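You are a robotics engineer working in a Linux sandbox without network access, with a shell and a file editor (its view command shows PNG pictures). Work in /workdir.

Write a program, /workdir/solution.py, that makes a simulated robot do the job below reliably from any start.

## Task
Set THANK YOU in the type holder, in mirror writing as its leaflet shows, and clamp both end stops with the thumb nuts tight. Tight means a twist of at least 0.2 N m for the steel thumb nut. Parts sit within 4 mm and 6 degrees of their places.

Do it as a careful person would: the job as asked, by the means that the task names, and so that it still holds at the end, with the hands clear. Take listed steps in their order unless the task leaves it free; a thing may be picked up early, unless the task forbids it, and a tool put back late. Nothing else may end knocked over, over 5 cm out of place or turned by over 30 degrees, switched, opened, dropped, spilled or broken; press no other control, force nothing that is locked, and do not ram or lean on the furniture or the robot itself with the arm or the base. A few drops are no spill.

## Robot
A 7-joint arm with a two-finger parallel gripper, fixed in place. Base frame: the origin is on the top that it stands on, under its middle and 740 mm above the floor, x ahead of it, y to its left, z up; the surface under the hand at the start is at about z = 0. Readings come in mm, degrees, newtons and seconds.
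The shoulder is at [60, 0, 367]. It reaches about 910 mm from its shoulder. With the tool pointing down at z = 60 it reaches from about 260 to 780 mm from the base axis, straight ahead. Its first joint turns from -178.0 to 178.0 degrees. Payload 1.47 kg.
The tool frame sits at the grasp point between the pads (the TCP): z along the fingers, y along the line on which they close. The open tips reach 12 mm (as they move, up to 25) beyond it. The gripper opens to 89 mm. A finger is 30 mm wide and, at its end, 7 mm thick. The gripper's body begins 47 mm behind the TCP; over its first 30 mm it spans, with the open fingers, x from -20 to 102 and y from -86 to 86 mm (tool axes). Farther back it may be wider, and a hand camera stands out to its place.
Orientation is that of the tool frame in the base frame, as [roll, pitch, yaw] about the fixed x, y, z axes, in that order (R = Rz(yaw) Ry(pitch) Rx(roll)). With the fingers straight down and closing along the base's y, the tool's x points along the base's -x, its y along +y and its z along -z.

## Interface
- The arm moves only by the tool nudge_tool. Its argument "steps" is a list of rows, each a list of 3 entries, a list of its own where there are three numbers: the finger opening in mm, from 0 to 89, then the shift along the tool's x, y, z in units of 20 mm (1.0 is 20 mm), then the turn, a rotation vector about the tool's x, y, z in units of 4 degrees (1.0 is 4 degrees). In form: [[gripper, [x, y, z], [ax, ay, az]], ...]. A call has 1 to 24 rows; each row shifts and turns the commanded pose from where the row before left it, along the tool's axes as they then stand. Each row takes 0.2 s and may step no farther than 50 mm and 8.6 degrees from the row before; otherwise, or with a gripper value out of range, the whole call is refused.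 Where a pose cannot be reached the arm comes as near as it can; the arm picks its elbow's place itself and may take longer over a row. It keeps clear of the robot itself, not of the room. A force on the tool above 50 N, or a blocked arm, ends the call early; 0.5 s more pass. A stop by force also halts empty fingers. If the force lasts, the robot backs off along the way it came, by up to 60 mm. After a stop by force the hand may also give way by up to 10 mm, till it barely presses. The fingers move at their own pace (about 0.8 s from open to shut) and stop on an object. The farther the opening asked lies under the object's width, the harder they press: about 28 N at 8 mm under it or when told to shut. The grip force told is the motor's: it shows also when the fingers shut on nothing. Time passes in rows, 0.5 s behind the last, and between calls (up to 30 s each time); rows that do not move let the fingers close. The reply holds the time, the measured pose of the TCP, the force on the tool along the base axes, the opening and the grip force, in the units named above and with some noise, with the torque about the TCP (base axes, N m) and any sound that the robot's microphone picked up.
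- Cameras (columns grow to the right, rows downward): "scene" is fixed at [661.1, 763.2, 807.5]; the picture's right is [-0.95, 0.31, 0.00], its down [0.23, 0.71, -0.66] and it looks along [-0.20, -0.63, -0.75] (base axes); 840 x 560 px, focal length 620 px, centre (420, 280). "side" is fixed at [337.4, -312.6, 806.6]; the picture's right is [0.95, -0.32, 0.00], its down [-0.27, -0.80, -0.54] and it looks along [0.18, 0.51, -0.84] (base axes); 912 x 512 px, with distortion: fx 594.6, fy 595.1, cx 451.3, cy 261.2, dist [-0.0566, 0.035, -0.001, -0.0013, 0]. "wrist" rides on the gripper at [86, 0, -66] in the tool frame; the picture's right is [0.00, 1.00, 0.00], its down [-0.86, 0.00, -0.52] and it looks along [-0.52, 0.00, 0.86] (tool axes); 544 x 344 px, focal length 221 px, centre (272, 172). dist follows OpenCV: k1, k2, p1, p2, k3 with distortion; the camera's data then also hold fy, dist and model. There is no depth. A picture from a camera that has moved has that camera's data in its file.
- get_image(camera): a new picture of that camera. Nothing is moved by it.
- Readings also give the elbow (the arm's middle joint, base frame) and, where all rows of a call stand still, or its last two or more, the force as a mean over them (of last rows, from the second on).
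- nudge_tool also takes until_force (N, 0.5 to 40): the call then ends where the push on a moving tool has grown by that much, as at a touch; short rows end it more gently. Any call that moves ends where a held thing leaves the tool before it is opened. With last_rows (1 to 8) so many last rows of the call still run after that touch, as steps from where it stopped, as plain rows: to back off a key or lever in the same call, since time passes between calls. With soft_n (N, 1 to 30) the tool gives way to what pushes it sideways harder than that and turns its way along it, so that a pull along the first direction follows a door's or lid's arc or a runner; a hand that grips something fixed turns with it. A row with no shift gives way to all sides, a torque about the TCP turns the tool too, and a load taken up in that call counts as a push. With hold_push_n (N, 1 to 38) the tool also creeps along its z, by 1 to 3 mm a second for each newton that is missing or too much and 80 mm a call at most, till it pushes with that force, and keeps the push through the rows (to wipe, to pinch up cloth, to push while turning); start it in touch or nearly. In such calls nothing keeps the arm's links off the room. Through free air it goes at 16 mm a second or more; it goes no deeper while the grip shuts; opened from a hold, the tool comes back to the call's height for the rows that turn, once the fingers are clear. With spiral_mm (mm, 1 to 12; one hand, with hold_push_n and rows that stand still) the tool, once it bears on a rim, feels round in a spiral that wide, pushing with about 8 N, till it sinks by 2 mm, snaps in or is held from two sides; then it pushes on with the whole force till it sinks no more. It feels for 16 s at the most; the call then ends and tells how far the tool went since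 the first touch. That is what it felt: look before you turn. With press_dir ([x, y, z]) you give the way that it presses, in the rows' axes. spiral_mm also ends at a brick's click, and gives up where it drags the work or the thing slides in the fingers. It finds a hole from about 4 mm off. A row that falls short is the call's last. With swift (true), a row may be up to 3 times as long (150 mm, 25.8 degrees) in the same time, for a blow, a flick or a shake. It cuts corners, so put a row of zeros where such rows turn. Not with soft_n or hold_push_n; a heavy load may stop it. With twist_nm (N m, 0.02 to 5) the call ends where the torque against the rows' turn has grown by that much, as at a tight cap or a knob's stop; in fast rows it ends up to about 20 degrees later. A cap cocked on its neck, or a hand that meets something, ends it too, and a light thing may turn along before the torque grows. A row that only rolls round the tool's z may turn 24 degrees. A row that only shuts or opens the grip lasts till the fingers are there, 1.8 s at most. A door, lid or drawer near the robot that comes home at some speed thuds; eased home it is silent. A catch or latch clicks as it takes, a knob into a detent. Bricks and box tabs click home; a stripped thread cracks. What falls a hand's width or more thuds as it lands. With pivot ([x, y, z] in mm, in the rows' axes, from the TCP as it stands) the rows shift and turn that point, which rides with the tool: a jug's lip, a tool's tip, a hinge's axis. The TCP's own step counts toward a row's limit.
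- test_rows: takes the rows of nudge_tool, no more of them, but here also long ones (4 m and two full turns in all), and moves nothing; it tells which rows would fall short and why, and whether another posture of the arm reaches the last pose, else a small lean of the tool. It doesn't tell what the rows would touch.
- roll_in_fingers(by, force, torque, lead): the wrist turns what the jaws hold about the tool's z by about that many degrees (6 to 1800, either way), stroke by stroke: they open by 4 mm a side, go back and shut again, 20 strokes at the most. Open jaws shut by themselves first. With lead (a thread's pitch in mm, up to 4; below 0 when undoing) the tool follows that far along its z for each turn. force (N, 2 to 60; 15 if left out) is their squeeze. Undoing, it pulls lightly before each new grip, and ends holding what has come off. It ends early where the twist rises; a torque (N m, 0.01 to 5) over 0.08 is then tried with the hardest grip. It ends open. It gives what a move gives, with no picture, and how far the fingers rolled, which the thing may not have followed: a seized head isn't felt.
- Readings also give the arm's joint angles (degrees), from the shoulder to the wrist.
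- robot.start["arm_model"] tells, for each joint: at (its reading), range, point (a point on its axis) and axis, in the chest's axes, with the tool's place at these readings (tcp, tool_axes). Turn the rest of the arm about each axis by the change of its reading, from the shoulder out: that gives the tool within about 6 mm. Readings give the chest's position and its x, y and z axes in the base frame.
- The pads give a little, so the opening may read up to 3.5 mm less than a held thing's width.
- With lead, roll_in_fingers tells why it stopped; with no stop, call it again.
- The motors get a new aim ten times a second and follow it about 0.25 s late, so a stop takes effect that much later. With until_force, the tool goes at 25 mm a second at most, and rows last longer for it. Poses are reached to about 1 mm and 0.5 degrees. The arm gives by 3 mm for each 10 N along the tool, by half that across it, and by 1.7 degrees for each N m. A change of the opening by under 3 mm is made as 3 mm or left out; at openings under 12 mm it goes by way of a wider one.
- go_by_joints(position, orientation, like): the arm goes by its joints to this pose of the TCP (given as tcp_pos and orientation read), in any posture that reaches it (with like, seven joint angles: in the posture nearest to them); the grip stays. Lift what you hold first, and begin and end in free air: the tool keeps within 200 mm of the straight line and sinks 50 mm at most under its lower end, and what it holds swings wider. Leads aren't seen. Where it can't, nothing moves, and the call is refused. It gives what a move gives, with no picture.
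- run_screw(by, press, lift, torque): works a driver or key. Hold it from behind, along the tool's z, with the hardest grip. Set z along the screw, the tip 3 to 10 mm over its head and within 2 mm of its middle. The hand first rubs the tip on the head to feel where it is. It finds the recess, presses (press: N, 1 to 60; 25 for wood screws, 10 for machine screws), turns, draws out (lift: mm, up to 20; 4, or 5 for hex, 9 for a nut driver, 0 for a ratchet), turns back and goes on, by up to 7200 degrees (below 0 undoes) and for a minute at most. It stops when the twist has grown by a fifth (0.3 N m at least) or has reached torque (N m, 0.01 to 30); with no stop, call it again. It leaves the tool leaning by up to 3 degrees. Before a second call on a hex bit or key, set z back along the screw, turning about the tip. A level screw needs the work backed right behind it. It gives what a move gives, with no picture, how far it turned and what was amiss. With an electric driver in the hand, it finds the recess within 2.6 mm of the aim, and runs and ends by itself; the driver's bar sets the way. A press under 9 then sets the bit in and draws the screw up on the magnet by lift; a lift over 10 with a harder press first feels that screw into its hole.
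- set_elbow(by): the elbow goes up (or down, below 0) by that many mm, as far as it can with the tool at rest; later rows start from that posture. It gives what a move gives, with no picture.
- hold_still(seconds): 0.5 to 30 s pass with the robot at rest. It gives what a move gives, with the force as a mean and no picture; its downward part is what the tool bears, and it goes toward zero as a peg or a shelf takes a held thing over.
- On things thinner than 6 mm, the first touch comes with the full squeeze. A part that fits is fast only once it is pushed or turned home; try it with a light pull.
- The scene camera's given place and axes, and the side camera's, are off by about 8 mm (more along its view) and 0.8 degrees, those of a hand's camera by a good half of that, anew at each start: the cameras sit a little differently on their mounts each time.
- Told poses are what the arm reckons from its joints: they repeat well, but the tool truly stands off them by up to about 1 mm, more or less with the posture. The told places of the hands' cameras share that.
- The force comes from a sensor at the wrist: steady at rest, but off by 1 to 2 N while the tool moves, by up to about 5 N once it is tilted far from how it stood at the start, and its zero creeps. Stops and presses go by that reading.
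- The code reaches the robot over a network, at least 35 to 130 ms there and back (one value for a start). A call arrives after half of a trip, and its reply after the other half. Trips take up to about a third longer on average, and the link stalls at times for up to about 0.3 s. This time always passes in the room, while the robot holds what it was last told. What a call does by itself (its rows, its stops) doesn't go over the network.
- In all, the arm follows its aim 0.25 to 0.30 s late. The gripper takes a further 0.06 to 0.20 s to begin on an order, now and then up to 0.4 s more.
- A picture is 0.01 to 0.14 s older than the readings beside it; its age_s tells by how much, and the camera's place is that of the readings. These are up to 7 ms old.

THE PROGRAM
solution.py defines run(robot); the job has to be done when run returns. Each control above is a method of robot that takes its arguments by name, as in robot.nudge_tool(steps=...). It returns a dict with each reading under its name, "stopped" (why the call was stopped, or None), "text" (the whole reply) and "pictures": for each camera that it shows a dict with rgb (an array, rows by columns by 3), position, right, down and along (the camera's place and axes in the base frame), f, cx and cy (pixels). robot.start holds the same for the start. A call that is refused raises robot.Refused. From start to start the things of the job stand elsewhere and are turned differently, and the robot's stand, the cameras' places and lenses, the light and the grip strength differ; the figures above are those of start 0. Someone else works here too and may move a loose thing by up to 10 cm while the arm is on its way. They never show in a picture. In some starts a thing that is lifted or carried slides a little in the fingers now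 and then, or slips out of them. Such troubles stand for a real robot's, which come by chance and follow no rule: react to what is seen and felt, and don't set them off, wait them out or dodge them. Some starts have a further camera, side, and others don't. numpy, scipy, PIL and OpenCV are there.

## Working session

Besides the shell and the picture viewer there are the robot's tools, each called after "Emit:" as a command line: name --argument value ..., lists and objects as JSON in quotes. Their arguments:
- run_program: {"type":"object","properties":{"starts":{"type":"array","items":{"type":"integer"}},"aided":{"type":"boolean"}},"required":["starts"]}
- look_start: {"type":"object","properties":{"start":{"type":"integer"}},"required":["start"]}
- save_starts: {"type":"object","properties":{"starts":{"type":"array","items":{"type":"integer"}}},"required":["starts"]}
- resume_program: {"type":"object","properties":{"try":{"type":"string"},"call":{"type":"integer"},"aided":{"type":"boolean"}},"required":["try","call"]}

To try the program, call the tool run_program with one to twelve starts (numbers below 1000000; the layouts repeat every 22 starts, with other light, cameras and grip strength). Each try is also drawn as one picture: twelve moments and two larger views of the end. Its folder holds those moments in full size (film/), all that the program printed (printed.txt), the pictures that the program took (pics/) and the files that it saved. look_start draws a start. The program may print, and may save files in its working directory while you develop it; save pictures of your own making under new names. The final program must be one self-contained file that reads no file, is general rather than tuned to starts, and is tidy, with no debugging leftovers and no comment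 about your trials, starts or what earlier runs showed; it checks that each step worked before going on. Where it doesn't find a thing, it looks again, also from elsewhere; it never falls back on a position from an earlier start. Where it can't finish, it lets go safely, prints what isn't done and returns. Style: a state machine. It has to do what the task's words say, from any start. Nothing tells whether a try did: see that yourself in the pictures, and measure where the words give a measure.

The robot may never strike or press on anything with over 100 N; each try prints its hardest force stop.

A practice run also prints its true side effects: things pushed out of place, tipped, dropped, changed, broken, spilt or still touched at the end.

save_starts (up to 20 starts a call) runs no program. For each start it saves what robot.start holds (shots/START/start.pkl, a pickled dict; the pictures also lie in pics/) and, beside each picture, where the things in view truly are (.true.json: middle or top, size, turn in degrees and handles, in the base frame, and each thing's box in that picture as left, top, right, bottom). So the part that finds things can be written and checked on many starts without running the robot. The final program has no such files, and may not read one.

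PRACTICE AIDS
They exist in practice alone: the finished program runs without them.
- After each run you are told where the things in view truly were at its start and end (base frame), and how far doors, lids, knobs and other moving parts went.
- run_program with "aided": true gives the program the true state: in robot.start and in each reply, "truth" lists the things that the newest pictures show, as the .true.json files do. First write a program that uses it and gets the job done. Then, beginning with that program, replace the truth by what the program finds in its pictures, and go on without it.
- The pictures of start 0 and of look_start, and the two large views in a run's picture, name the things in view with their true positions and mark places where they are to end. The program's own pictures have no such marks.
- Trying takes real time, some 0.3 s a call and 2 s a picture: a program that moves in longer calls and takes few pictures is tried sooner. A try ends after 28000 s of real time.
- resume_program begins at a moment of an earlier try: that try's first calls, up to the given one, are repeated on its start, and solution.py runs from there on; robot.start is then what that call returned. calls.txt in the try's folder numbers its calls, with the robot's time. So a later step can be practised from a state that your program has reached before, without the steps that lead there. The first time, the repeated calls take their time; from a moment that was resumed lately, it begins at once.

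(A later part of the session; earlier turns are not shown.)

```bash
cd /workdir; ls; ls dev dev/src; wc -l dev/src/*.py; cat dev/build.py
```

```text
dev
pics
runs
shots
solution.py
start0
dev:
AV.pkl
M.pkl
a.png
b.png
base.py
build.py
cal0.py
cal1.py
d0.npy
d1.npy
exp_common.py
kin0.py
lay.py
leaf.pkl
m0.png
m1.png
m2.png
m3.png
mont.py
sol.py
src
t1.py
t10.py
t11.py
t2.py
t3.py
t4.py
t5.py
t6.py
t7.py
t8.py
t9.py
ut.py
x_data.py

dev/src:
10_geometry.py
20_parts.py
30_arm.py
40_view.py
45_holder.py
50_shapes.py
60_robot.py
65_room.py
70_plans.py
   73 dev/src/10_geometry.py
   58 dev/src/20_parts.py
  127 dev/src/30_arm.py
  117 dev/src/40_view.py
   91 dev/src/45_holder.py
  149 dev/src/50_shapes.py
  149 dev/src/60_robot.py
   96 dev/src/65_room.py
  155 dev/src/70_plans.py
 1015 total
import glob,sys
def build(extra=(),out='/workdir/dev/sol.py',upto='99'):
    s=''.join(open(f).read() for f in sorted(glob.glob('/workdir/dev/src/*.py')) if f.split('/')[-1][:2]<=upto)
    s=s.rstrip('\n')+'\n'
    for e in extra: s+='\n\n'+open('/workdir/dev/'+e).read()
    open(out,'w').write(s)
if __name__=='__main__':
    build()
    if len(sys.argv)>1: build([e for e in sys.argv[1:] if e!='-'],'/workdir/solution.py')
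```

```bash
cd /workdir; cat dev/src/0*.py dev/src/10_geometry.py dev/src/20_parts.py dev/src/30_arm.py
```

```text
"""Sets THANK YOU in the type holder and clamps the end stops. Units: mm, degrees, N."""
import functools
import itertools

import cv2
import numpy as np
from scipy.ndimage import gaussian_filter1d
from scipy.optimize import least_squares
from scipy.spatial.transform import Rotation

# ---------------------------------------------------------------- poses

X, Y, Z = np.eye(3)
norm = np.linalg.norm


def shift(*xyz):
    pose = np.eye(4)
    pose[:3, 3] = np.hstack(xyz)
    return pose


def turn(axis, degrees):
    x, y, z = axis
    cross = np.array([[0, -z, y], [z, 0, -x], [-y, x, 0]])
    angle = np.radians(degrees)
    pose = np.eye(4)
    pose[:3, :3] += np.sin(angle) * cross + (1 - np.cos(angle)) * cross @ cross
    return pose


def flat(x, y, yaw=0.0, z=0.0):
    return shift(x, y, z) @ turn(Z, yaw)


def inverse(pose):
    back = np.eye(4)
    back[:3, :3] = pose[:3, :3].T
    back[:3, 3] = -pose[:3, 3] @ pose[:3, :3]
    return back


def apply(pose, points):
    return np.asarray(points, float) @ pose[:3, :3].T + pose[:3, 3]


def yaw_of(pose):
    return np.degrees(np.arctan2(pose[1, 0], pose[0, 0]))


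def wrap(degrees, period=360):
    return (degrees + period / 2) % period - period / 2


def gap(a, b):
    """Level distance between two poses."""
    return norm(a[:2, 3] - b[:2, 3])


def turn_between(a, b):
    """Rotation vector from pose a to pose b, in degrees about a's axes."""
    return Rotation.from_matrix(a[:3, :3].T @ b[:3, :3]).as_rotvec(degrees=True)


def hand_down(heading, tilt=0.0):
    """Fingers down, camera side towards `heading`, fingers swung to that side by `tilt`."""
    return turn(Z, heading) @ turn(X, 180) @ turn(Y, tilt)


def grid(xs, ys, zs):
    return np.array(list(itertools.product(xs, ys, zs)), float)


# ---------------------------------------------------------------- the things of the job

# A part's frame lies in its middle: x along the channel, y towards the top of the letter, z up.
LETTER_WIDTHS = dict(T=16, H=16, A=18, N=16, K=18, Y=17, O=18, U=16, E=16, R=17, V=18)
SIZES = {name: (width, 21, 23) for name, width in LETTER_WIDTHS.items()}
SIZES.update(space=(14, 21, 19), stop=(52, 21, 15), nut=(26, 26, 13))
STOP_HOLE, HOLE_RADIUS, RELIEF = 12, 3.6, 1.5

# Outlines of the raised letters as seen on the types, in tenths of a mm. E, R and V are not used.
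GLYPHS = dict(
    T="-70,82 70,82 70,52 18,52 18,-82 -18,-82 -18,52 -70,52",
    H="-71,82 -34,82 -34,19 34,19 34,82 71,82 71,-82 34,-82 34,-13 -34,-13 -34,-82 -71,-82",
    A="-80,-82 -21,82 21,82 80,-82 43,-82 30,-42 -30,-42 -43,-82 | -21,-12 0,52 21,-12",
    N="-71,-82 -71,82 -36,82 -36,-42 28,82 71,82 71,-82 36,-82 36,40 -27,-82",
    K="76,82 39,82 39,12 -30,82 -70,82 -5,12 -78,-82 -36,-82 22,-10 39,-24 39,-82 76,-82",
    Y="-76,82 -38,82 0,16 38,82 76,82 19,-14 19,-82 -19,-82 -19,-14",
    O="0,83 30,78 55,64 74,38 81,0 74,-38 55,-64 30,-78 0,-83 -30,-78 -55,-64 -74,-38 -81,0 -74,38 -55,64 -30,78"
      " | 0,54 24,48 39,30 45,0 39,-30 24,-48 0,-54 -24,-48 -39,-30 -45,0 -39,30 -24,48",
    U="-71,82 -35,82 -35,-26 -25,-46 0,-54 25,-46 35,-26 35,82 71,82 71,-28 61,-57 38,-76 0,-83 -38,-76 -61,-57"
      " -71,-28",
    E="-68,-82 -68,-52 31,-52 31,-14 -56,-14 -56,16 31,16 31,52 -63,52 -63,82 68,82 68,-82",
    R="75,82 -25,82 -54,70 -68,42 -66,15 -54,-2 -35,-13 -77,-82 -37,-82 0,-19 38,-19 38,-82 75,-82"
      " | 38,54 38,8 -14,9 -31,22 -31,40 -16,53",
    V="-79,82 -42,82 0,-49 42,82 79,82 18,-82 -18,-82")

# The holder's frame lies on the table under its middle, with x along the channel.
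HOLDER_SIZE, HOLDER_BEVEL = (265, 68, 12), 0.45
CHANNEL_LENGTH, CHANNEL_FLOOR, WALL_TOP, WALLS_WIDTH = 150.6, 20, 27, 33.6
STUD_X, STUD_TOP = 114.7, 37


def jobs():
    """(part, its place in the holder's frame), in the leaflet's order. The line runs right to left."""
    line = ["T", "H", "A", "N", "K", "space", "Y", "O", "U"]
    play = 0.2
    edge = (sum(SIZES[name][0] + play for name in line) - play) / 2
    for name in line:
        width, _, height = SIZES[name]
        yield name, shift(edge - width / 2, 0, CHANNEL_FLOOR + height / 2)
        edge -= width + play
    for end in (0, 180):
        yield "stop", turn(Z, end) @ shift(STUD_X - STOP_HOLE, 0, HOLDER_SIZE[2] + SIZES["stop"][2] / 2)
    for end in (0, 180):
        yield "nut", turn(Z, end) @ shift(STUD_X, 0, HOLDER_SIZE[2] + SIZES["stop"][2] + SIZES["nut"][2] / 2)


def corners(size):
    return grid(*[(-side / 2, side / 2) for side in size])


class Thing:
    """A loose thing; its name is None until it has been seen from close by."""

    def __init__(self, name, pose):
        self.name, self.pose = name, pose
        self.looks = 0


# ---------------------------------------------------------------- arm and room

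SHOULDER = np.array([60.0, 0.0])
JOINT_RESERVE = (5, 5, 5, 2.5, 5, 5, 10)


def block(pose, size, margin):
    """An obstacle: a box about `pose`, grown by `margin`."""
    return inverse(pose), np.array(size, float) / 2, margin


PLATE = block(shift(-2.5, 40, 85), (275, 350, 30), 4)
POLE = block(shift(-100, 170, 550), (0, 0, 900), 42)
COLUMN = block(shift(60, 0, 230), (0, 0, 260), 72)
TABLE = block(shift(0, 0, -500), (4000, 4000, 1000), 1.5)
STAND = [PLATE, POLE, COLUMN, TABLE]
MAP_CELL, MAP_CELLS = 10, 240


def map_cells(points):
    return tuple(np.clip(np.rint(points[:, :2] / MAP_CELL).astype(int) + MAP_CELLS // 2, 0, MAP_CELLS - 1).T)


def clear_of(points, blocks, radius=0.0):
    """True if balls of `radius` about the points stay out of all blocks."""
    for frame, half, margin in blocks:
        outside = np.maximum(abs(apply(frame, points)) - half, 0)
        if (outside ** 2).sum(1).min() < (margin + radius) ** 2:
            return False
    return True


class Obstacles:
    """Blocks, and a map of the heights of whatever else stands about."""

    def __init__(self, blocks, heights):
        self.blocks, self.heights = blocks, heights

    def clear(self, points, radius=0.0, stand=STAND):
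        heights = self.heights[map_cells(points)]
        return (not ((heights > 0) & (points[:, 2] - radius < heights)).any()
                and clear_of(points, stand + self.blocks, radius))

    def hand_clear(self, pose, opening, radius=0.0):
        return self.clear(apply(pose, hand_points(round(opening))), radius)

    def arm_clear(self, links):
        return self.clear(links, 48, [POLE, TABLE])


def finger_reach(opening):
    """How far the finger tips stand beyond the TCP."""
    return np.interp(opening, (0, 12, 24, 37, 55, 70, 89), (24.5, 25.5, 25.6, 24.6, 22.1, 18.9, 12.5))


def hand_pieces(opening):
    """The hand as convex clouds of points in the tool frame; the first six are the fingers."""
    tip, pad, knuckle = finger_reach(opening), opening / 2, 58 + opening / 3
    across = np.linspace(-15, 15, 5)
    ends, roots, links = [], [], []
    for side in (np.array([1, 1, 1]), np.array([1, -1, 1])):
        ends.append(grid(across, (pad, pad + 7), np.linspace(tip, tip - 17, 3)) * side)
        roots.append(grid(across, (pad, pad + 14), np.linspace(tip - 19, tip - 40, 3)) * side)
        spine = [(pad + 16, tip - 33), (pad + 4, tip - 45), (pad / 2 + 31, -20), (pad / 3 + 46, -30),
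                 (knuckle - 2, -40), (knuckle, -50), (knuckle, -70), (10, -60)]
        links.append(np.array([(x, y, z) for x in (-8, 8) for y, z in spine]) * side)
    body = np.vstack([grid((-half, 0, half), (-50, -25, 0, 25, 50), (z,))
                      for half, z in ((21, -47), (26, -70), (31, -100), (38, -140), (38, -200))])
    box = grid((-58, -33), (-17, 0, 17), (-85, -108, -130))
    camera = np.vstack([grid((72, 87, 103), (-16, 0, 16), (-61, -80, -100)), grid((55,), (0,), (-115,))])
    return ends + roots + links + [body, box, camera]


@functools.lru_cache(maxsize=None)
def hand_points(opening):
    return np.vstack(hand_pieces(opening))


class Kinematics:
    def __init__(self, start):
        model, chest = start["arm_model"], np.array(start["chest position"])
        self.at = np.array(model["at"])
        self.low, self.high = np.array(model["range"]).T + np.outer((1, -1), JOINT_RESERVE)
        self.points = np.array(model["point"]) + chest
        self.axes = np.array(model["axis"]) / norm(model["axis"], axis=1, keepdims=True)
        self.tool = shift(np.array(model["tcp"]) + chest)
        self.tool[:3, :3] = np.array(model["tool_axes"]).T

    def forward(self, joints):
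        """The tool's pose, and a point on and the direction of each joint's axis."""
        pose, points, axes = np.eye(4), [], []
        for point, axis, angle in zip(self.points, self.axes, joints - self.at):
            points.append(apply(pose, point))
            axes.append(pose[:3, :3] @ axis)
            step = turn(axis, angle)
            step[:3, 3] = point - step[:3, :3] @ point
            pose = pose @ step
        return pose @ self.tool, np.array(points), np.array(axes)

    def solve(self, goal, near=None):
        """Joint angles for a tool pose, with the elbow up; None if there are none."""
        wrist = apply(goal, -250 * Z)
        if norm(wrist - self.points[1]) > 740:
            return None
        joints = near
        if near is None:
            bearing = np.degrees(np.arctan2(wrist[1], wrist[0] - SHOULDER[0]))
            joints = np.array([bearing, 20, 0, 115, 0, 45, wrap(bearing - yaw_of(goal))])
        freedom = np.array([1, 1, 0.3, 1, 1, 1, 1])
        for _ in range(40):
            pose, points, axes = self.forward(joints)
            twist = pose[:3, :3] @ np.radians(turn_between(pose, goal))
            error = np.r_[goal[:3, 3] - pose[:3, 3], 200 * twist]
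            if norm(error) < 0.5:
                joints = np.r_[joints[:6], wrap(joints[6])]
                return joints if (joints > self.low).all() and (joints < self.high).all() else None
            jacobian = np.vstack([np.cross(axes, pose[:3, 3] - points).T, 200 * axes.T]) * freedom
            step = freedom * (jacobian.T @ np.linalg.solve(jacobian @ jacobian.T + 60 * np.eye(6), error))
            joints = joints + np.degrees(step) * min(1, 0.4 / abs(step).max())
        return None

    def links(self, joints):
        """Points along the forearm and the wrist."""
        pose, points, _ = self.forward(joints)
        return np.vstack([np.linspace(points[3], points[5], 5), apply(pose, [-220 * Z, -280 * Z])])

cat: 'dev/src/0*.py': No such file or directory
```

```bash
cd /workdir; cat dev/src/40_view.py dev/src/45_holder.py dev/src/50_shapes.py
```

```text
# ---------------------------------------------------------------- pictures

TABLE_COLOUR = np.array([115.0, 140.0, 122.0])


def balanced(rgb):
    """The picture with its colours scaled so that the green table always looks the same."""
    rgb = rgb.astype(np.float32)
    pixels = cv2.blur(rgb, (5, 5))[::3, ::3].reshape(-1, 3)
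    red, green, blue = pixels.T
    table = pixels[(red < 0.91 * green) & (blue < green) & (blue > 0.7 * green) & (green > 50)]
    if len(table) < 100:
        return rgb
    colour = np.median(table / table[:, 1:2], axis=0) * np.median(table[:, 1])
    return rgb * (TABLE_COLOUR / colour).astype(np.float32)


class View:
    """A picture, its camera, and what kind of surface each pixel shows."""

    def __init__(self, picture, mount=np.zeros(6)):
        left, _, right = np.linalg.svd(np.array([picture["right"], picture["down"], picture["along"]]).T)
        self.told = shift(picture["position"])
        self.told[:3, :3] = left @ right
        self.focal, self.middle = picture["f"], np.array([picture["cx"], picture["cy"]]) - 0.5
        self.remount(mount)
        self.rgb = balanced(picture["rgb"])
        red, green, blue = cv2.GaussianBlur(self.rgb, (0, 0), 1.0).transpose(2, 0, 1)
        self.brass = (blue < 0.68 * red - 4) & (red > 0.85 * green)
        self.table = (red < 0.9 * green) & (blue < 0.97 * green) & (blue > 0.7 * green) & (green > 48)
        self.black = (green < 62) & ~self.brass & ~self.table
        self.grey = ~(self.brass | self.table | self.black) & (red > 0.93 * green)
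        self.usable = np.ones(red.shape, bool)

    def remount(self, mount):
        """Corrects the told camera pose by a shift and a rotation vector in its own axes."""
        correction = shift(mount[:3])
        correction[:3, :3] = Rotation.from_rotvec(mount[3:], degrees=True).as_matrix()
        self.pose = self.told @ correction
        self.place = self.pose[:3, 3]

    def project(self, points):
        local = (np.asarray(points, float) - self.place) @ self.pose[:3, :3]
        return local[..., :2] / np.maximum(local[..., 2:], 1) * self.focal + self.middle

    def point_at(self, pixel, height):
        ray = self.pose[:3, :3] @ np.r_[(np.asarray(pixel) - self.middle) / self.focal, 1]
        return self.place + ray * (height - self.place[2]) / min(ray[2], -0.01)

    def sample(self, layer, points):
        """A layer's values at world points; 0 outside the picture and behind the hand."""
        column, row = np.moveaxis(np.rint(self.project(points)).astype(int), -1, 0)
        inside = (column >= 0) & (column < layer.shape[1]) & (row >= 0) & (row < layer.shape[0])
        row, column = row * inside, column * inside
        return layer[row, column] * (inside & self.usable[row, column])

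    def mask(self, points, grow=0):
        """The pixels within the outline of a convex cloud of points."""
        image = np.zeros(self.usable.shape, np.uint8)
        hull = cv2.convexHull(np.rint(self.project(points)).clip(-9000, 9000).astype(np.int32))
        cv2.fillConvexPoly(image, hull, 1)
        if grow:
            cv2.polylines(image, [hull], True, 1, 2 * grow)
        return image > 0


def best_poses(score, guesses, count, steps):
    """Refines the best few (x, y, yaw) guesses; gives the best pose and its score."""
    scores = np.concatenate([score(chunk) for chunk in np.array_split(guesses, len(guesses) // 4000 + 1)])
    found = guesses[np.argsort(-scores)[:count]]
    around = grid(*[(0, -1, 1)] * 3)
    for scale in (1, 1, 0.5, 0.5, 0.5, 0.25, 0.25, 0.25, 0.12, 0.12):
        tries = found[:, None] + around * steps * scale
        scores = score(tries.reshape(-1, 3)).reshape(len(found), -1)
        found = tries[np.arange(len(found)), scores.argmax(1)]
    return flat(*found[scores.max(1).argmax()]), scores.max()


def placed(guesses, points):
    """Model points in the world, for each (x, y, yaw) guess."""
    x, y, yaw = guesses.T[:, :, None]
    cos, sin = np.cos(np.radians(yaw)), np.sin(np.radians(yaw))
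    a, b, c = points.T
    return np.stack(np.broadcast_arrays(x + cos * a - sin * b, y + sin * a + cos * b, c), -1)


def pale_shape_score(views, inside, outside):
    """Scores guesses of a pale thing: `inside` points pale and `outside` points on bare table."""
    def score(guesses):
        inner, outer = placed(guesses, inside), placed(guesses, outside)
        pale = sum(v.sample(v.grey, inner).mean(1) - v.sample(v.table, inner).mean(1) for v in views)
        bare = sum(v.sample(v.table, outer).mean(1) for v in views)
        return np.maximum(pale, 0) * bare / len(views) ** 2
    return score


# The leaflet's frame lies in the middle of its lower edge, with x towards its back.
LEAFLET_SIZE = (297, 420)
LEAFLET_FACE = turn(Y, -63)


def find_leaflet(views, near=None):
    length, width = LEAFLET_SIZE
    sides = np.array([-1, 1]) * width / 2
    inside = apply(LEAFLET_FACE, grid((6, 20, 70, 150, length - 15), np.linspace(*sides * 0.96, 7), (0,)))
    outside = np.vstack([grid((-6, -20, -45), np.linspace(*sides * 1.15, 9), (0,)),
                         grid((3, 12), np.r_[sides * 1.08, sides * 1.2], (0,))])
    if near is None:
        guesses = grid(np.arange(-300, 900, 25), np.arange(-800, 800, 25), np.arange(-180, 180, 8))
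        away = guesses[:, :2] - SHOULDER
        facing = abs(wrap(guesses[:, 2] - np.degrees(np.arctan2(away[:, 1], away[:, 0])))) < 80
        guesses = guesses[facing & (norm(away, axis=1) > 280) & (norm(away, axis=1) < 850)]
    else:
        guesses = np.r_[near[:2, 3], yaw_of(near)] + grid((-20, 0, 20), (-20, 0, 20), (-3, 0, 3))
    return best_poses(pale_shape_score(views, inside, outside), guesses, 30, (12, 12, 4))


def find_holder(views, near=None):
    """The holder's pose to a few mm, and how well it matches (1 at best)."""
    length, width, top = HOLDER_SIZE
    inside = grid(np.linspace(-1, 1, 9) * (length / 2 - 6), np.array([-1, 0, 1]) * (width / 2 - 6), (top,))
    outside = np.vstack([grid(np.linspace(-1, 1, 7) * length / 2, (-width / 2 - 12, width / 2 + 12), (6,)),
                         grid((-length / 2 - 12, length / 2 + 12), np.linspace(-1, 1, 5) * width / 2, (6,))])
    if near is None:
        spots = grid(np.arange(-200, 850, 12), np.arange(-750, 750, 12), (top,))
        spots = spots[sum(view.sample(view.grey, spots) for view in views) > 0]
        spots = spots[norm(spots[:, :2] - SHOULDER, axis=1) < 750]
        guesses = np.vstack([spots * (1, 1, 0) + yaw * Z for yaw in range(0, 180, 9)])
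    else:
        guesses = np.r_[near[:2, 3], yaw_of(near)] + grid(*[(-16, 0, 16)] * 2, (-4, 0, 4))
    return best_poses(pale_shape_score(views, inside, outside), guesses, 12, (6, 6, 3))


def holder_rim(view, holder, reach):
    """Points of the rim of the holder's base: in its frame, and as pixels with their normals."""
    length, width, top = HOLDER_SIZE
    beside_rails = np.r_[np.linspace(-31, -21, 6), np.linspace(21, 31, 6)]
    lengthwise = np.linspace(-1, 1, 53) * (length / 2 - 4)
    points, tangents = [], []
    for yaw, out, along in zip((0, 90, 180, 270), (length, width) * 2, (beside_rails, lengthwise) * 2):
        points.append(apply(turn(Z, yaw), grid((out / 2 - HOLDER_BEVEL,), along, (top,))))
        tangents.append(np.tile(apply(turn(Z, yaw), Y), (len(along), 1)))
    points = np.vstack(points)
    pixels = view.project(apply(holder, points))
    tangents = view.project(apply(holder, points + np.vstack(tangents))) - pixels
    tangents /= norm(tangents, axis=1, keepdims=True) + 1e-9
    normals = tangents[:, ::-1] * (-1, 1)
    blur = 0.8 + reach / 6
    offsets = np.arange(-reach - 2 * blur, reach + 2 * blur, 0.5)
    taps = (pixels[:, None, None] + normals[:, None, None] * offsets[:, None, None]
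            + tangents[:, None, None] * np.arange(-2, 3)[:, None]).astype(np.float32)

    def profile(layer):
        maps = taps.reshape(len(points), -1, 2)
        return cv2.remap(layer.astype(np.float32), maps, None, cv2.INTER_LINEAR).reshape(taps.shape[:3]).mean(2)

    red, green, _ = view.rgb.transpose(2, 0, 1)
    paleness = profile(red - green * TABLE_COLOUR[0] / TABLE_COLOUR[1])
    fall = -gaussian_filter1d(paleness, 2 * blur, axis=1, order=1, mode="nearest") * 5 * blur
    peak = np.where(abs(offsets) <= reach, fall, -np.inf).argmax(1)
    each = np.arange(len(points))
    before, at, after = (fall[each, peak + i] for i in (-1, 0, 1))
    found = offsets[peak] + 0.25 * (before - after) / np.minimum(before - 2 * at + after, -1e-6)
    good = ((at > 5) & (at >= before) & (at >= after) & (profile(view.usable & ~view.brass).min(1) > 0.99)
            & (profile(view.grey)[:, 0] > 0.5))
    return points[good], (pixels + normals * found[:, None])[good], normals[good]


def rim_errors(view, holder, rim):
    points, pixels, normals = rim
    return ((view.project(apply(holder, points)) - pixels) * normals).sum(1)


def fit_holder(view, holder, reaches=(8, 3)):
    """Refines the holder's pose along what the picture shows of it; None if it isn't there."""
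    start, change = holder, np.zeros(3)
    for reach in reaches:
        rim = holder_rim(view, holder, reach)
        if len(rim[0]) < 20:
            return None
        change = least_squares(lambda c: np.r_[rim_errors(view, start @ flat(*c), rim), 0.1 * c],
                               change, loss="soft_l1", f_scale=0.4).x
        holder = start @ flat(*change)
    return holder if np.median(abs(rim_errors(view, holder, rim))) < 0.8 else None


def calibrate(views, holder):
    """The wrist camera's true mount and the holder's pose from several views; also the error in pixels."""
    rims = [holder_rim(view, find_holder([view], holder)[0], 16) for view in views]

    def errors(values):
        for view in views:
            view.remount(values[:6])
        pose = holder @ flat(*values[6:9])
        return np.concatenate([rim_errors(view, pose, rim) + values[9] for view, rim in zip(views, rims)]
                              + [values * (0.02, 0.02, 0.02, 0.3, 0.3, 0.3, 0, 0, 0, 1)])

    values = np.zeros(10)
    for reach in (8, 3, 3):
        values = least_squares(errors, values, loss="soft_l1", f_scale=0.4).x
        errors(values)
        rims = [holder_rim(view, holder @ flat(*values[6:9]), reach) for view in views]
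    result = least_squares(errors, values, loss="soft_l1", f_scale=0.4)
    fewest = min(len(rim[0]) for rim in rims)
    error = np.percentile(abs(errors(result.x)), 75) if fewest > 25 else np.inf
    return result.x[:6], holder @ flat(*result.x[6:9]), error


@functools.lru_cache(maxsize=None)
def glyph_image(name, blur):
    """The letter's face at 10 pixels a mm, with its middle at (150, 150)."""
    image = np.zeros((301, 301), np.float32)
    outlines = [[pair.split(",") for pair in outline.split()] for outline in GLYPHS[name].split("|")]
    cv2.fillPoly(image, [np.array(outline).astype(np.int32) + 150 for outline in outlines], 1)
    return cv2.GaussianBlur(image, (0, 0), blur)


def soft(depth):
    """How much of a pixel is covered that lies this many pixels inside an edge."""
    return 0.5 + 0.5 * np.tanh(depth / 0.9)


class Patch:
    """Some pixels of a picture, to which a part drawn in free colours is fitted."""

    CHANNELS = np.array([[0.12, 1.0, 0.3], [0.12, -0.82, 0.3], [0.12, 0.0, -0.6]])

    def __init__(self, view, mask, on_table=True):
        self.view, self.on_table = view, on_table
        rows, columns = np.nonzero(mask & view.usable)
        every = len(rows) // 3000 + 1
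        self.pixels = np.c_[columns, rows][::every].astype(float)
        self.colours = (view.rgb[rows, columns] @ self.CHANNELS)[::every]
        self.rays = np.c_[(self.pixels - view.middle) / view.focal, np.ones(len(self.pixels))] @ view.pose[:3, :3].T
        self.ramps = ((self.pixels - self.pixels.mean(0)) / 20).T
        self.floor = view.place - self.rays * view.place[2] / np.minimum(self.rays[:, 2:], -0.01)

    def face(self, points):
        """Cover of a convex face whose corners run anticlockwise as seen from outside."""
        outline = self.view.project(points)
        sides = np.roll(outline, -1, axis=0) - outline
        inward = sides[:, ::-1] * (1, -1) / (norm(sides, axis=1, keepdims=True) + 1e-9)
        return soft(self.pixels @ inward.T - (outline * inward).sum(1)).prod(1)

    def layers(self, name, pose, marked):
        """Covers of the part's visible faces, the largest first, and of the marks on them."""
        half = np.array(SIZES[name]) / 2
        eye, rays = apply(inverse(pose), self.view.place), self.rays @ pose[:3, :3]
        scale = self.view.focal / ((pose[:3, 3] - self.view.place) @ self.view.pose[:3, 2])

        def on_plane(height):
            return eye[:2] + rays[:, :2] * (height - eye[2]) / (rays[:, 2:] + 1e-9)

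        near = on_plane(np.sign(eye[2]) * half[2])
        if name == "nut":
            through = on_plane(-np.sign(eye[2]) * half[2]) - near
            part = np.clip(-(near * through).sum(1) / ((through ** 2).sum(1) + 1e-9), 0, 1)
            whole = soft((half[0] - norm(near + through * part[:, None], axis=1)) * scale)
            faces = [soft((half[0] - 0.4 - norm(near, axis=1)) * scale)]
            faces.append(whole - faces[0])
        else:
            drop = RELIEF * Z / 2 * (name in GLYPHS)
            faces = []
            for axis in np.nonzero(abs(eye) > half)[0]:
                side = np.sign(eye[axis])
                square = np.roll([(side, a, b * side) for a, b in ((1, 1), (-1, 1), (-1, -1), (1, -1))], axis, 1)
                faces.append(self.face(apply(pose, square * (half - drop) - drop)))
            faces.sort(key=lambda cover: -cover.sum())
        marks = []
        if name in ("nut", "stop") and abs(eye[2]) > half[2]:
            hole = (STOP_HOLE * (name == "stop"), 0)
            marks.append(soft((HOLE_RADIUS - norm(near - hole, axis=1)) * scale))
        if name in GLYPHS and marked and eye[2] > half[2]:
            image = glyph_image(name, round(7 / scale) + 1)
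            marks.append(cv2.remap(image, (near[None] * 10 + 150).astype(np.float32), None, cv2.INTER_LINEAR)[0])
        return faces, marks

    def errors(self, name, pose, marked=True):
        faces, marks = self.layers(name, pose, marked)
        behind = 1 - sum(faces)
        columns = [behind, *faces, *marks, *(self.ramps * behind), *(self.ramps * faces[0])]
        if self.on_table:
            outside = np.maximum(abs(apply(inverse(pose), self.floor)) - np.array(SIZES[name]) / 2, 0)
            away = norm(self.floor - pose[:3, 3], axis=1) - 14 if name == "nut" else norm(outside, axis=1)
            columns.append(behind * np.exp(-np.maximum(away, 0) / 4))
        design = np.array(columns)
        colours = np.linalg.solve(design @ design.T + 0.01 * np.eye(len(design)), design @ self.colours)
        return (self.colours - design.T @ colours).ravel()

    def misfit(self, name, pose, marked=True):
        """What share of the patch's contrast the part leaves unexplained."""
        return norm(self.errors(name, pose, marked)) / norm(self.colours - self.colours.mean(0))

    def fit(self, name, posed, freedoms=3, marked=True, rounds=6):
        """The best pose among posed(values), from values of zero on, and its misfit."""
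        values = np.zeros(freedoms)
        errors = self.errors(name, posed(values), marked)
        for _ in range(rounds):
            slopes = np.array([self.errors(name, posed(values + 0.1 * unit), marked) - errors
                               for unit in np.eye(freedoms)]) / 0.1
            step = -np.linalg.solve(slopes @ slopes.T + 60 * np.eye(freedoms), slopes @ errors)
            tries = [(self.errors(name, posed(values + step * stretch), marked), stretch) for stretch in (1, 2.5)]
            errors, stretch = min(tries, key=lambda entry: norm(entry[0]))
            values = values + step * stretch
            if norm(step) < 0.03:
                break
        return posed(values), self.misfit(name, posed(values), marked)

    def settle(self, name, pose, **options):
        """Fits a part that may be shifted and turned on its support."""
        return self.fit(name, lambda v: shift(v[0], v[1], 0) @ spun(pose, 2 * v[2]), **options)


def spun(pose, degrees):
    """The pose turned about the vertical through it."""
    return shift(pose[:3, 3]) @ turn(Z, degrees) @ shift(-pose[:3, 3]) @ pose


def recognise(patch):
    """The (misfit, name, pose) of each reading of a patch as an upright part, best first."""
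    view, middle = patch.view, patch.pixels.mean(0)
    readings = []
    for name, yaws in (("nut", (0,)), ("stop", range(0, 180, 12)), ("space", range(0, 180, 15))):
        height = SIZES[name][2]
        guesses = [flat(*view.point_at(middle, height * share)[:2], yaw, height / 2)
                   for share in (0.5, 0.75, 1) for yaw in yaws]
        pose, misfit = patch.settle(name, min(guesses, key=lambda pose: patch.misfit(name, pose)))
        readings.append((misfit, name, pose))
        if name == "stop":
            pose, misfit = patch.settle(name, spun(pose, 180))
            readings.append((misfit, name, pose))
    start = shift(view.point_at(middle, SIZES["O"][2] / 2))
    guesses = [(patch.misfit(name, spun(start, yaw)), name, spun(start, yaw))
               for name in GLYPHS for yaw in range(0, 360, 15)]
    for _, name, pose in sorted(guesses, key=lambda entry: entry[0])[:8]:
        pose, misfit = patch.settle(name, pose)
        readings.append((misfit, name, pose))
    return sorted(readings, key=lambda entry: entry[0])


def grown(mask, pixels):
    return cv2.dilate(mask.astype(np.uint8), np.ones((2 * pixels + 1,) * 2)) > 0


def blobs(view, ignore):
    """Masks of what stands on the table, apart from the ignored pixels."""
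    solid = (~view.table & view.usable & ~ignore).astype(np.uint8)
    solid = cv2.morphologyEx(cv2.morphologyEx(solid, cv2.MORPH_CLOSE, np.ones((3, 3))), cv2.MORPH_OPEN, np.ones((3, 3)))
    count, labels, stats, middles = cv2.connectedComponentsWithStats(solid)
    for label in range(1, count):
        spot = view.point_at(middles[label], 10)
        depth = (spot - view.place) @ view.pose[:3, 2]
        area = stats[label, cv2.CC_STAT_AREA] * (depth / view.focal) ** 2 * depth / norm(spot - view.place)
        if 130 < area < 3500 and stats[label, cv2.CC_STAT_AREA] > 25:
            yield labels == label, spot, area
```

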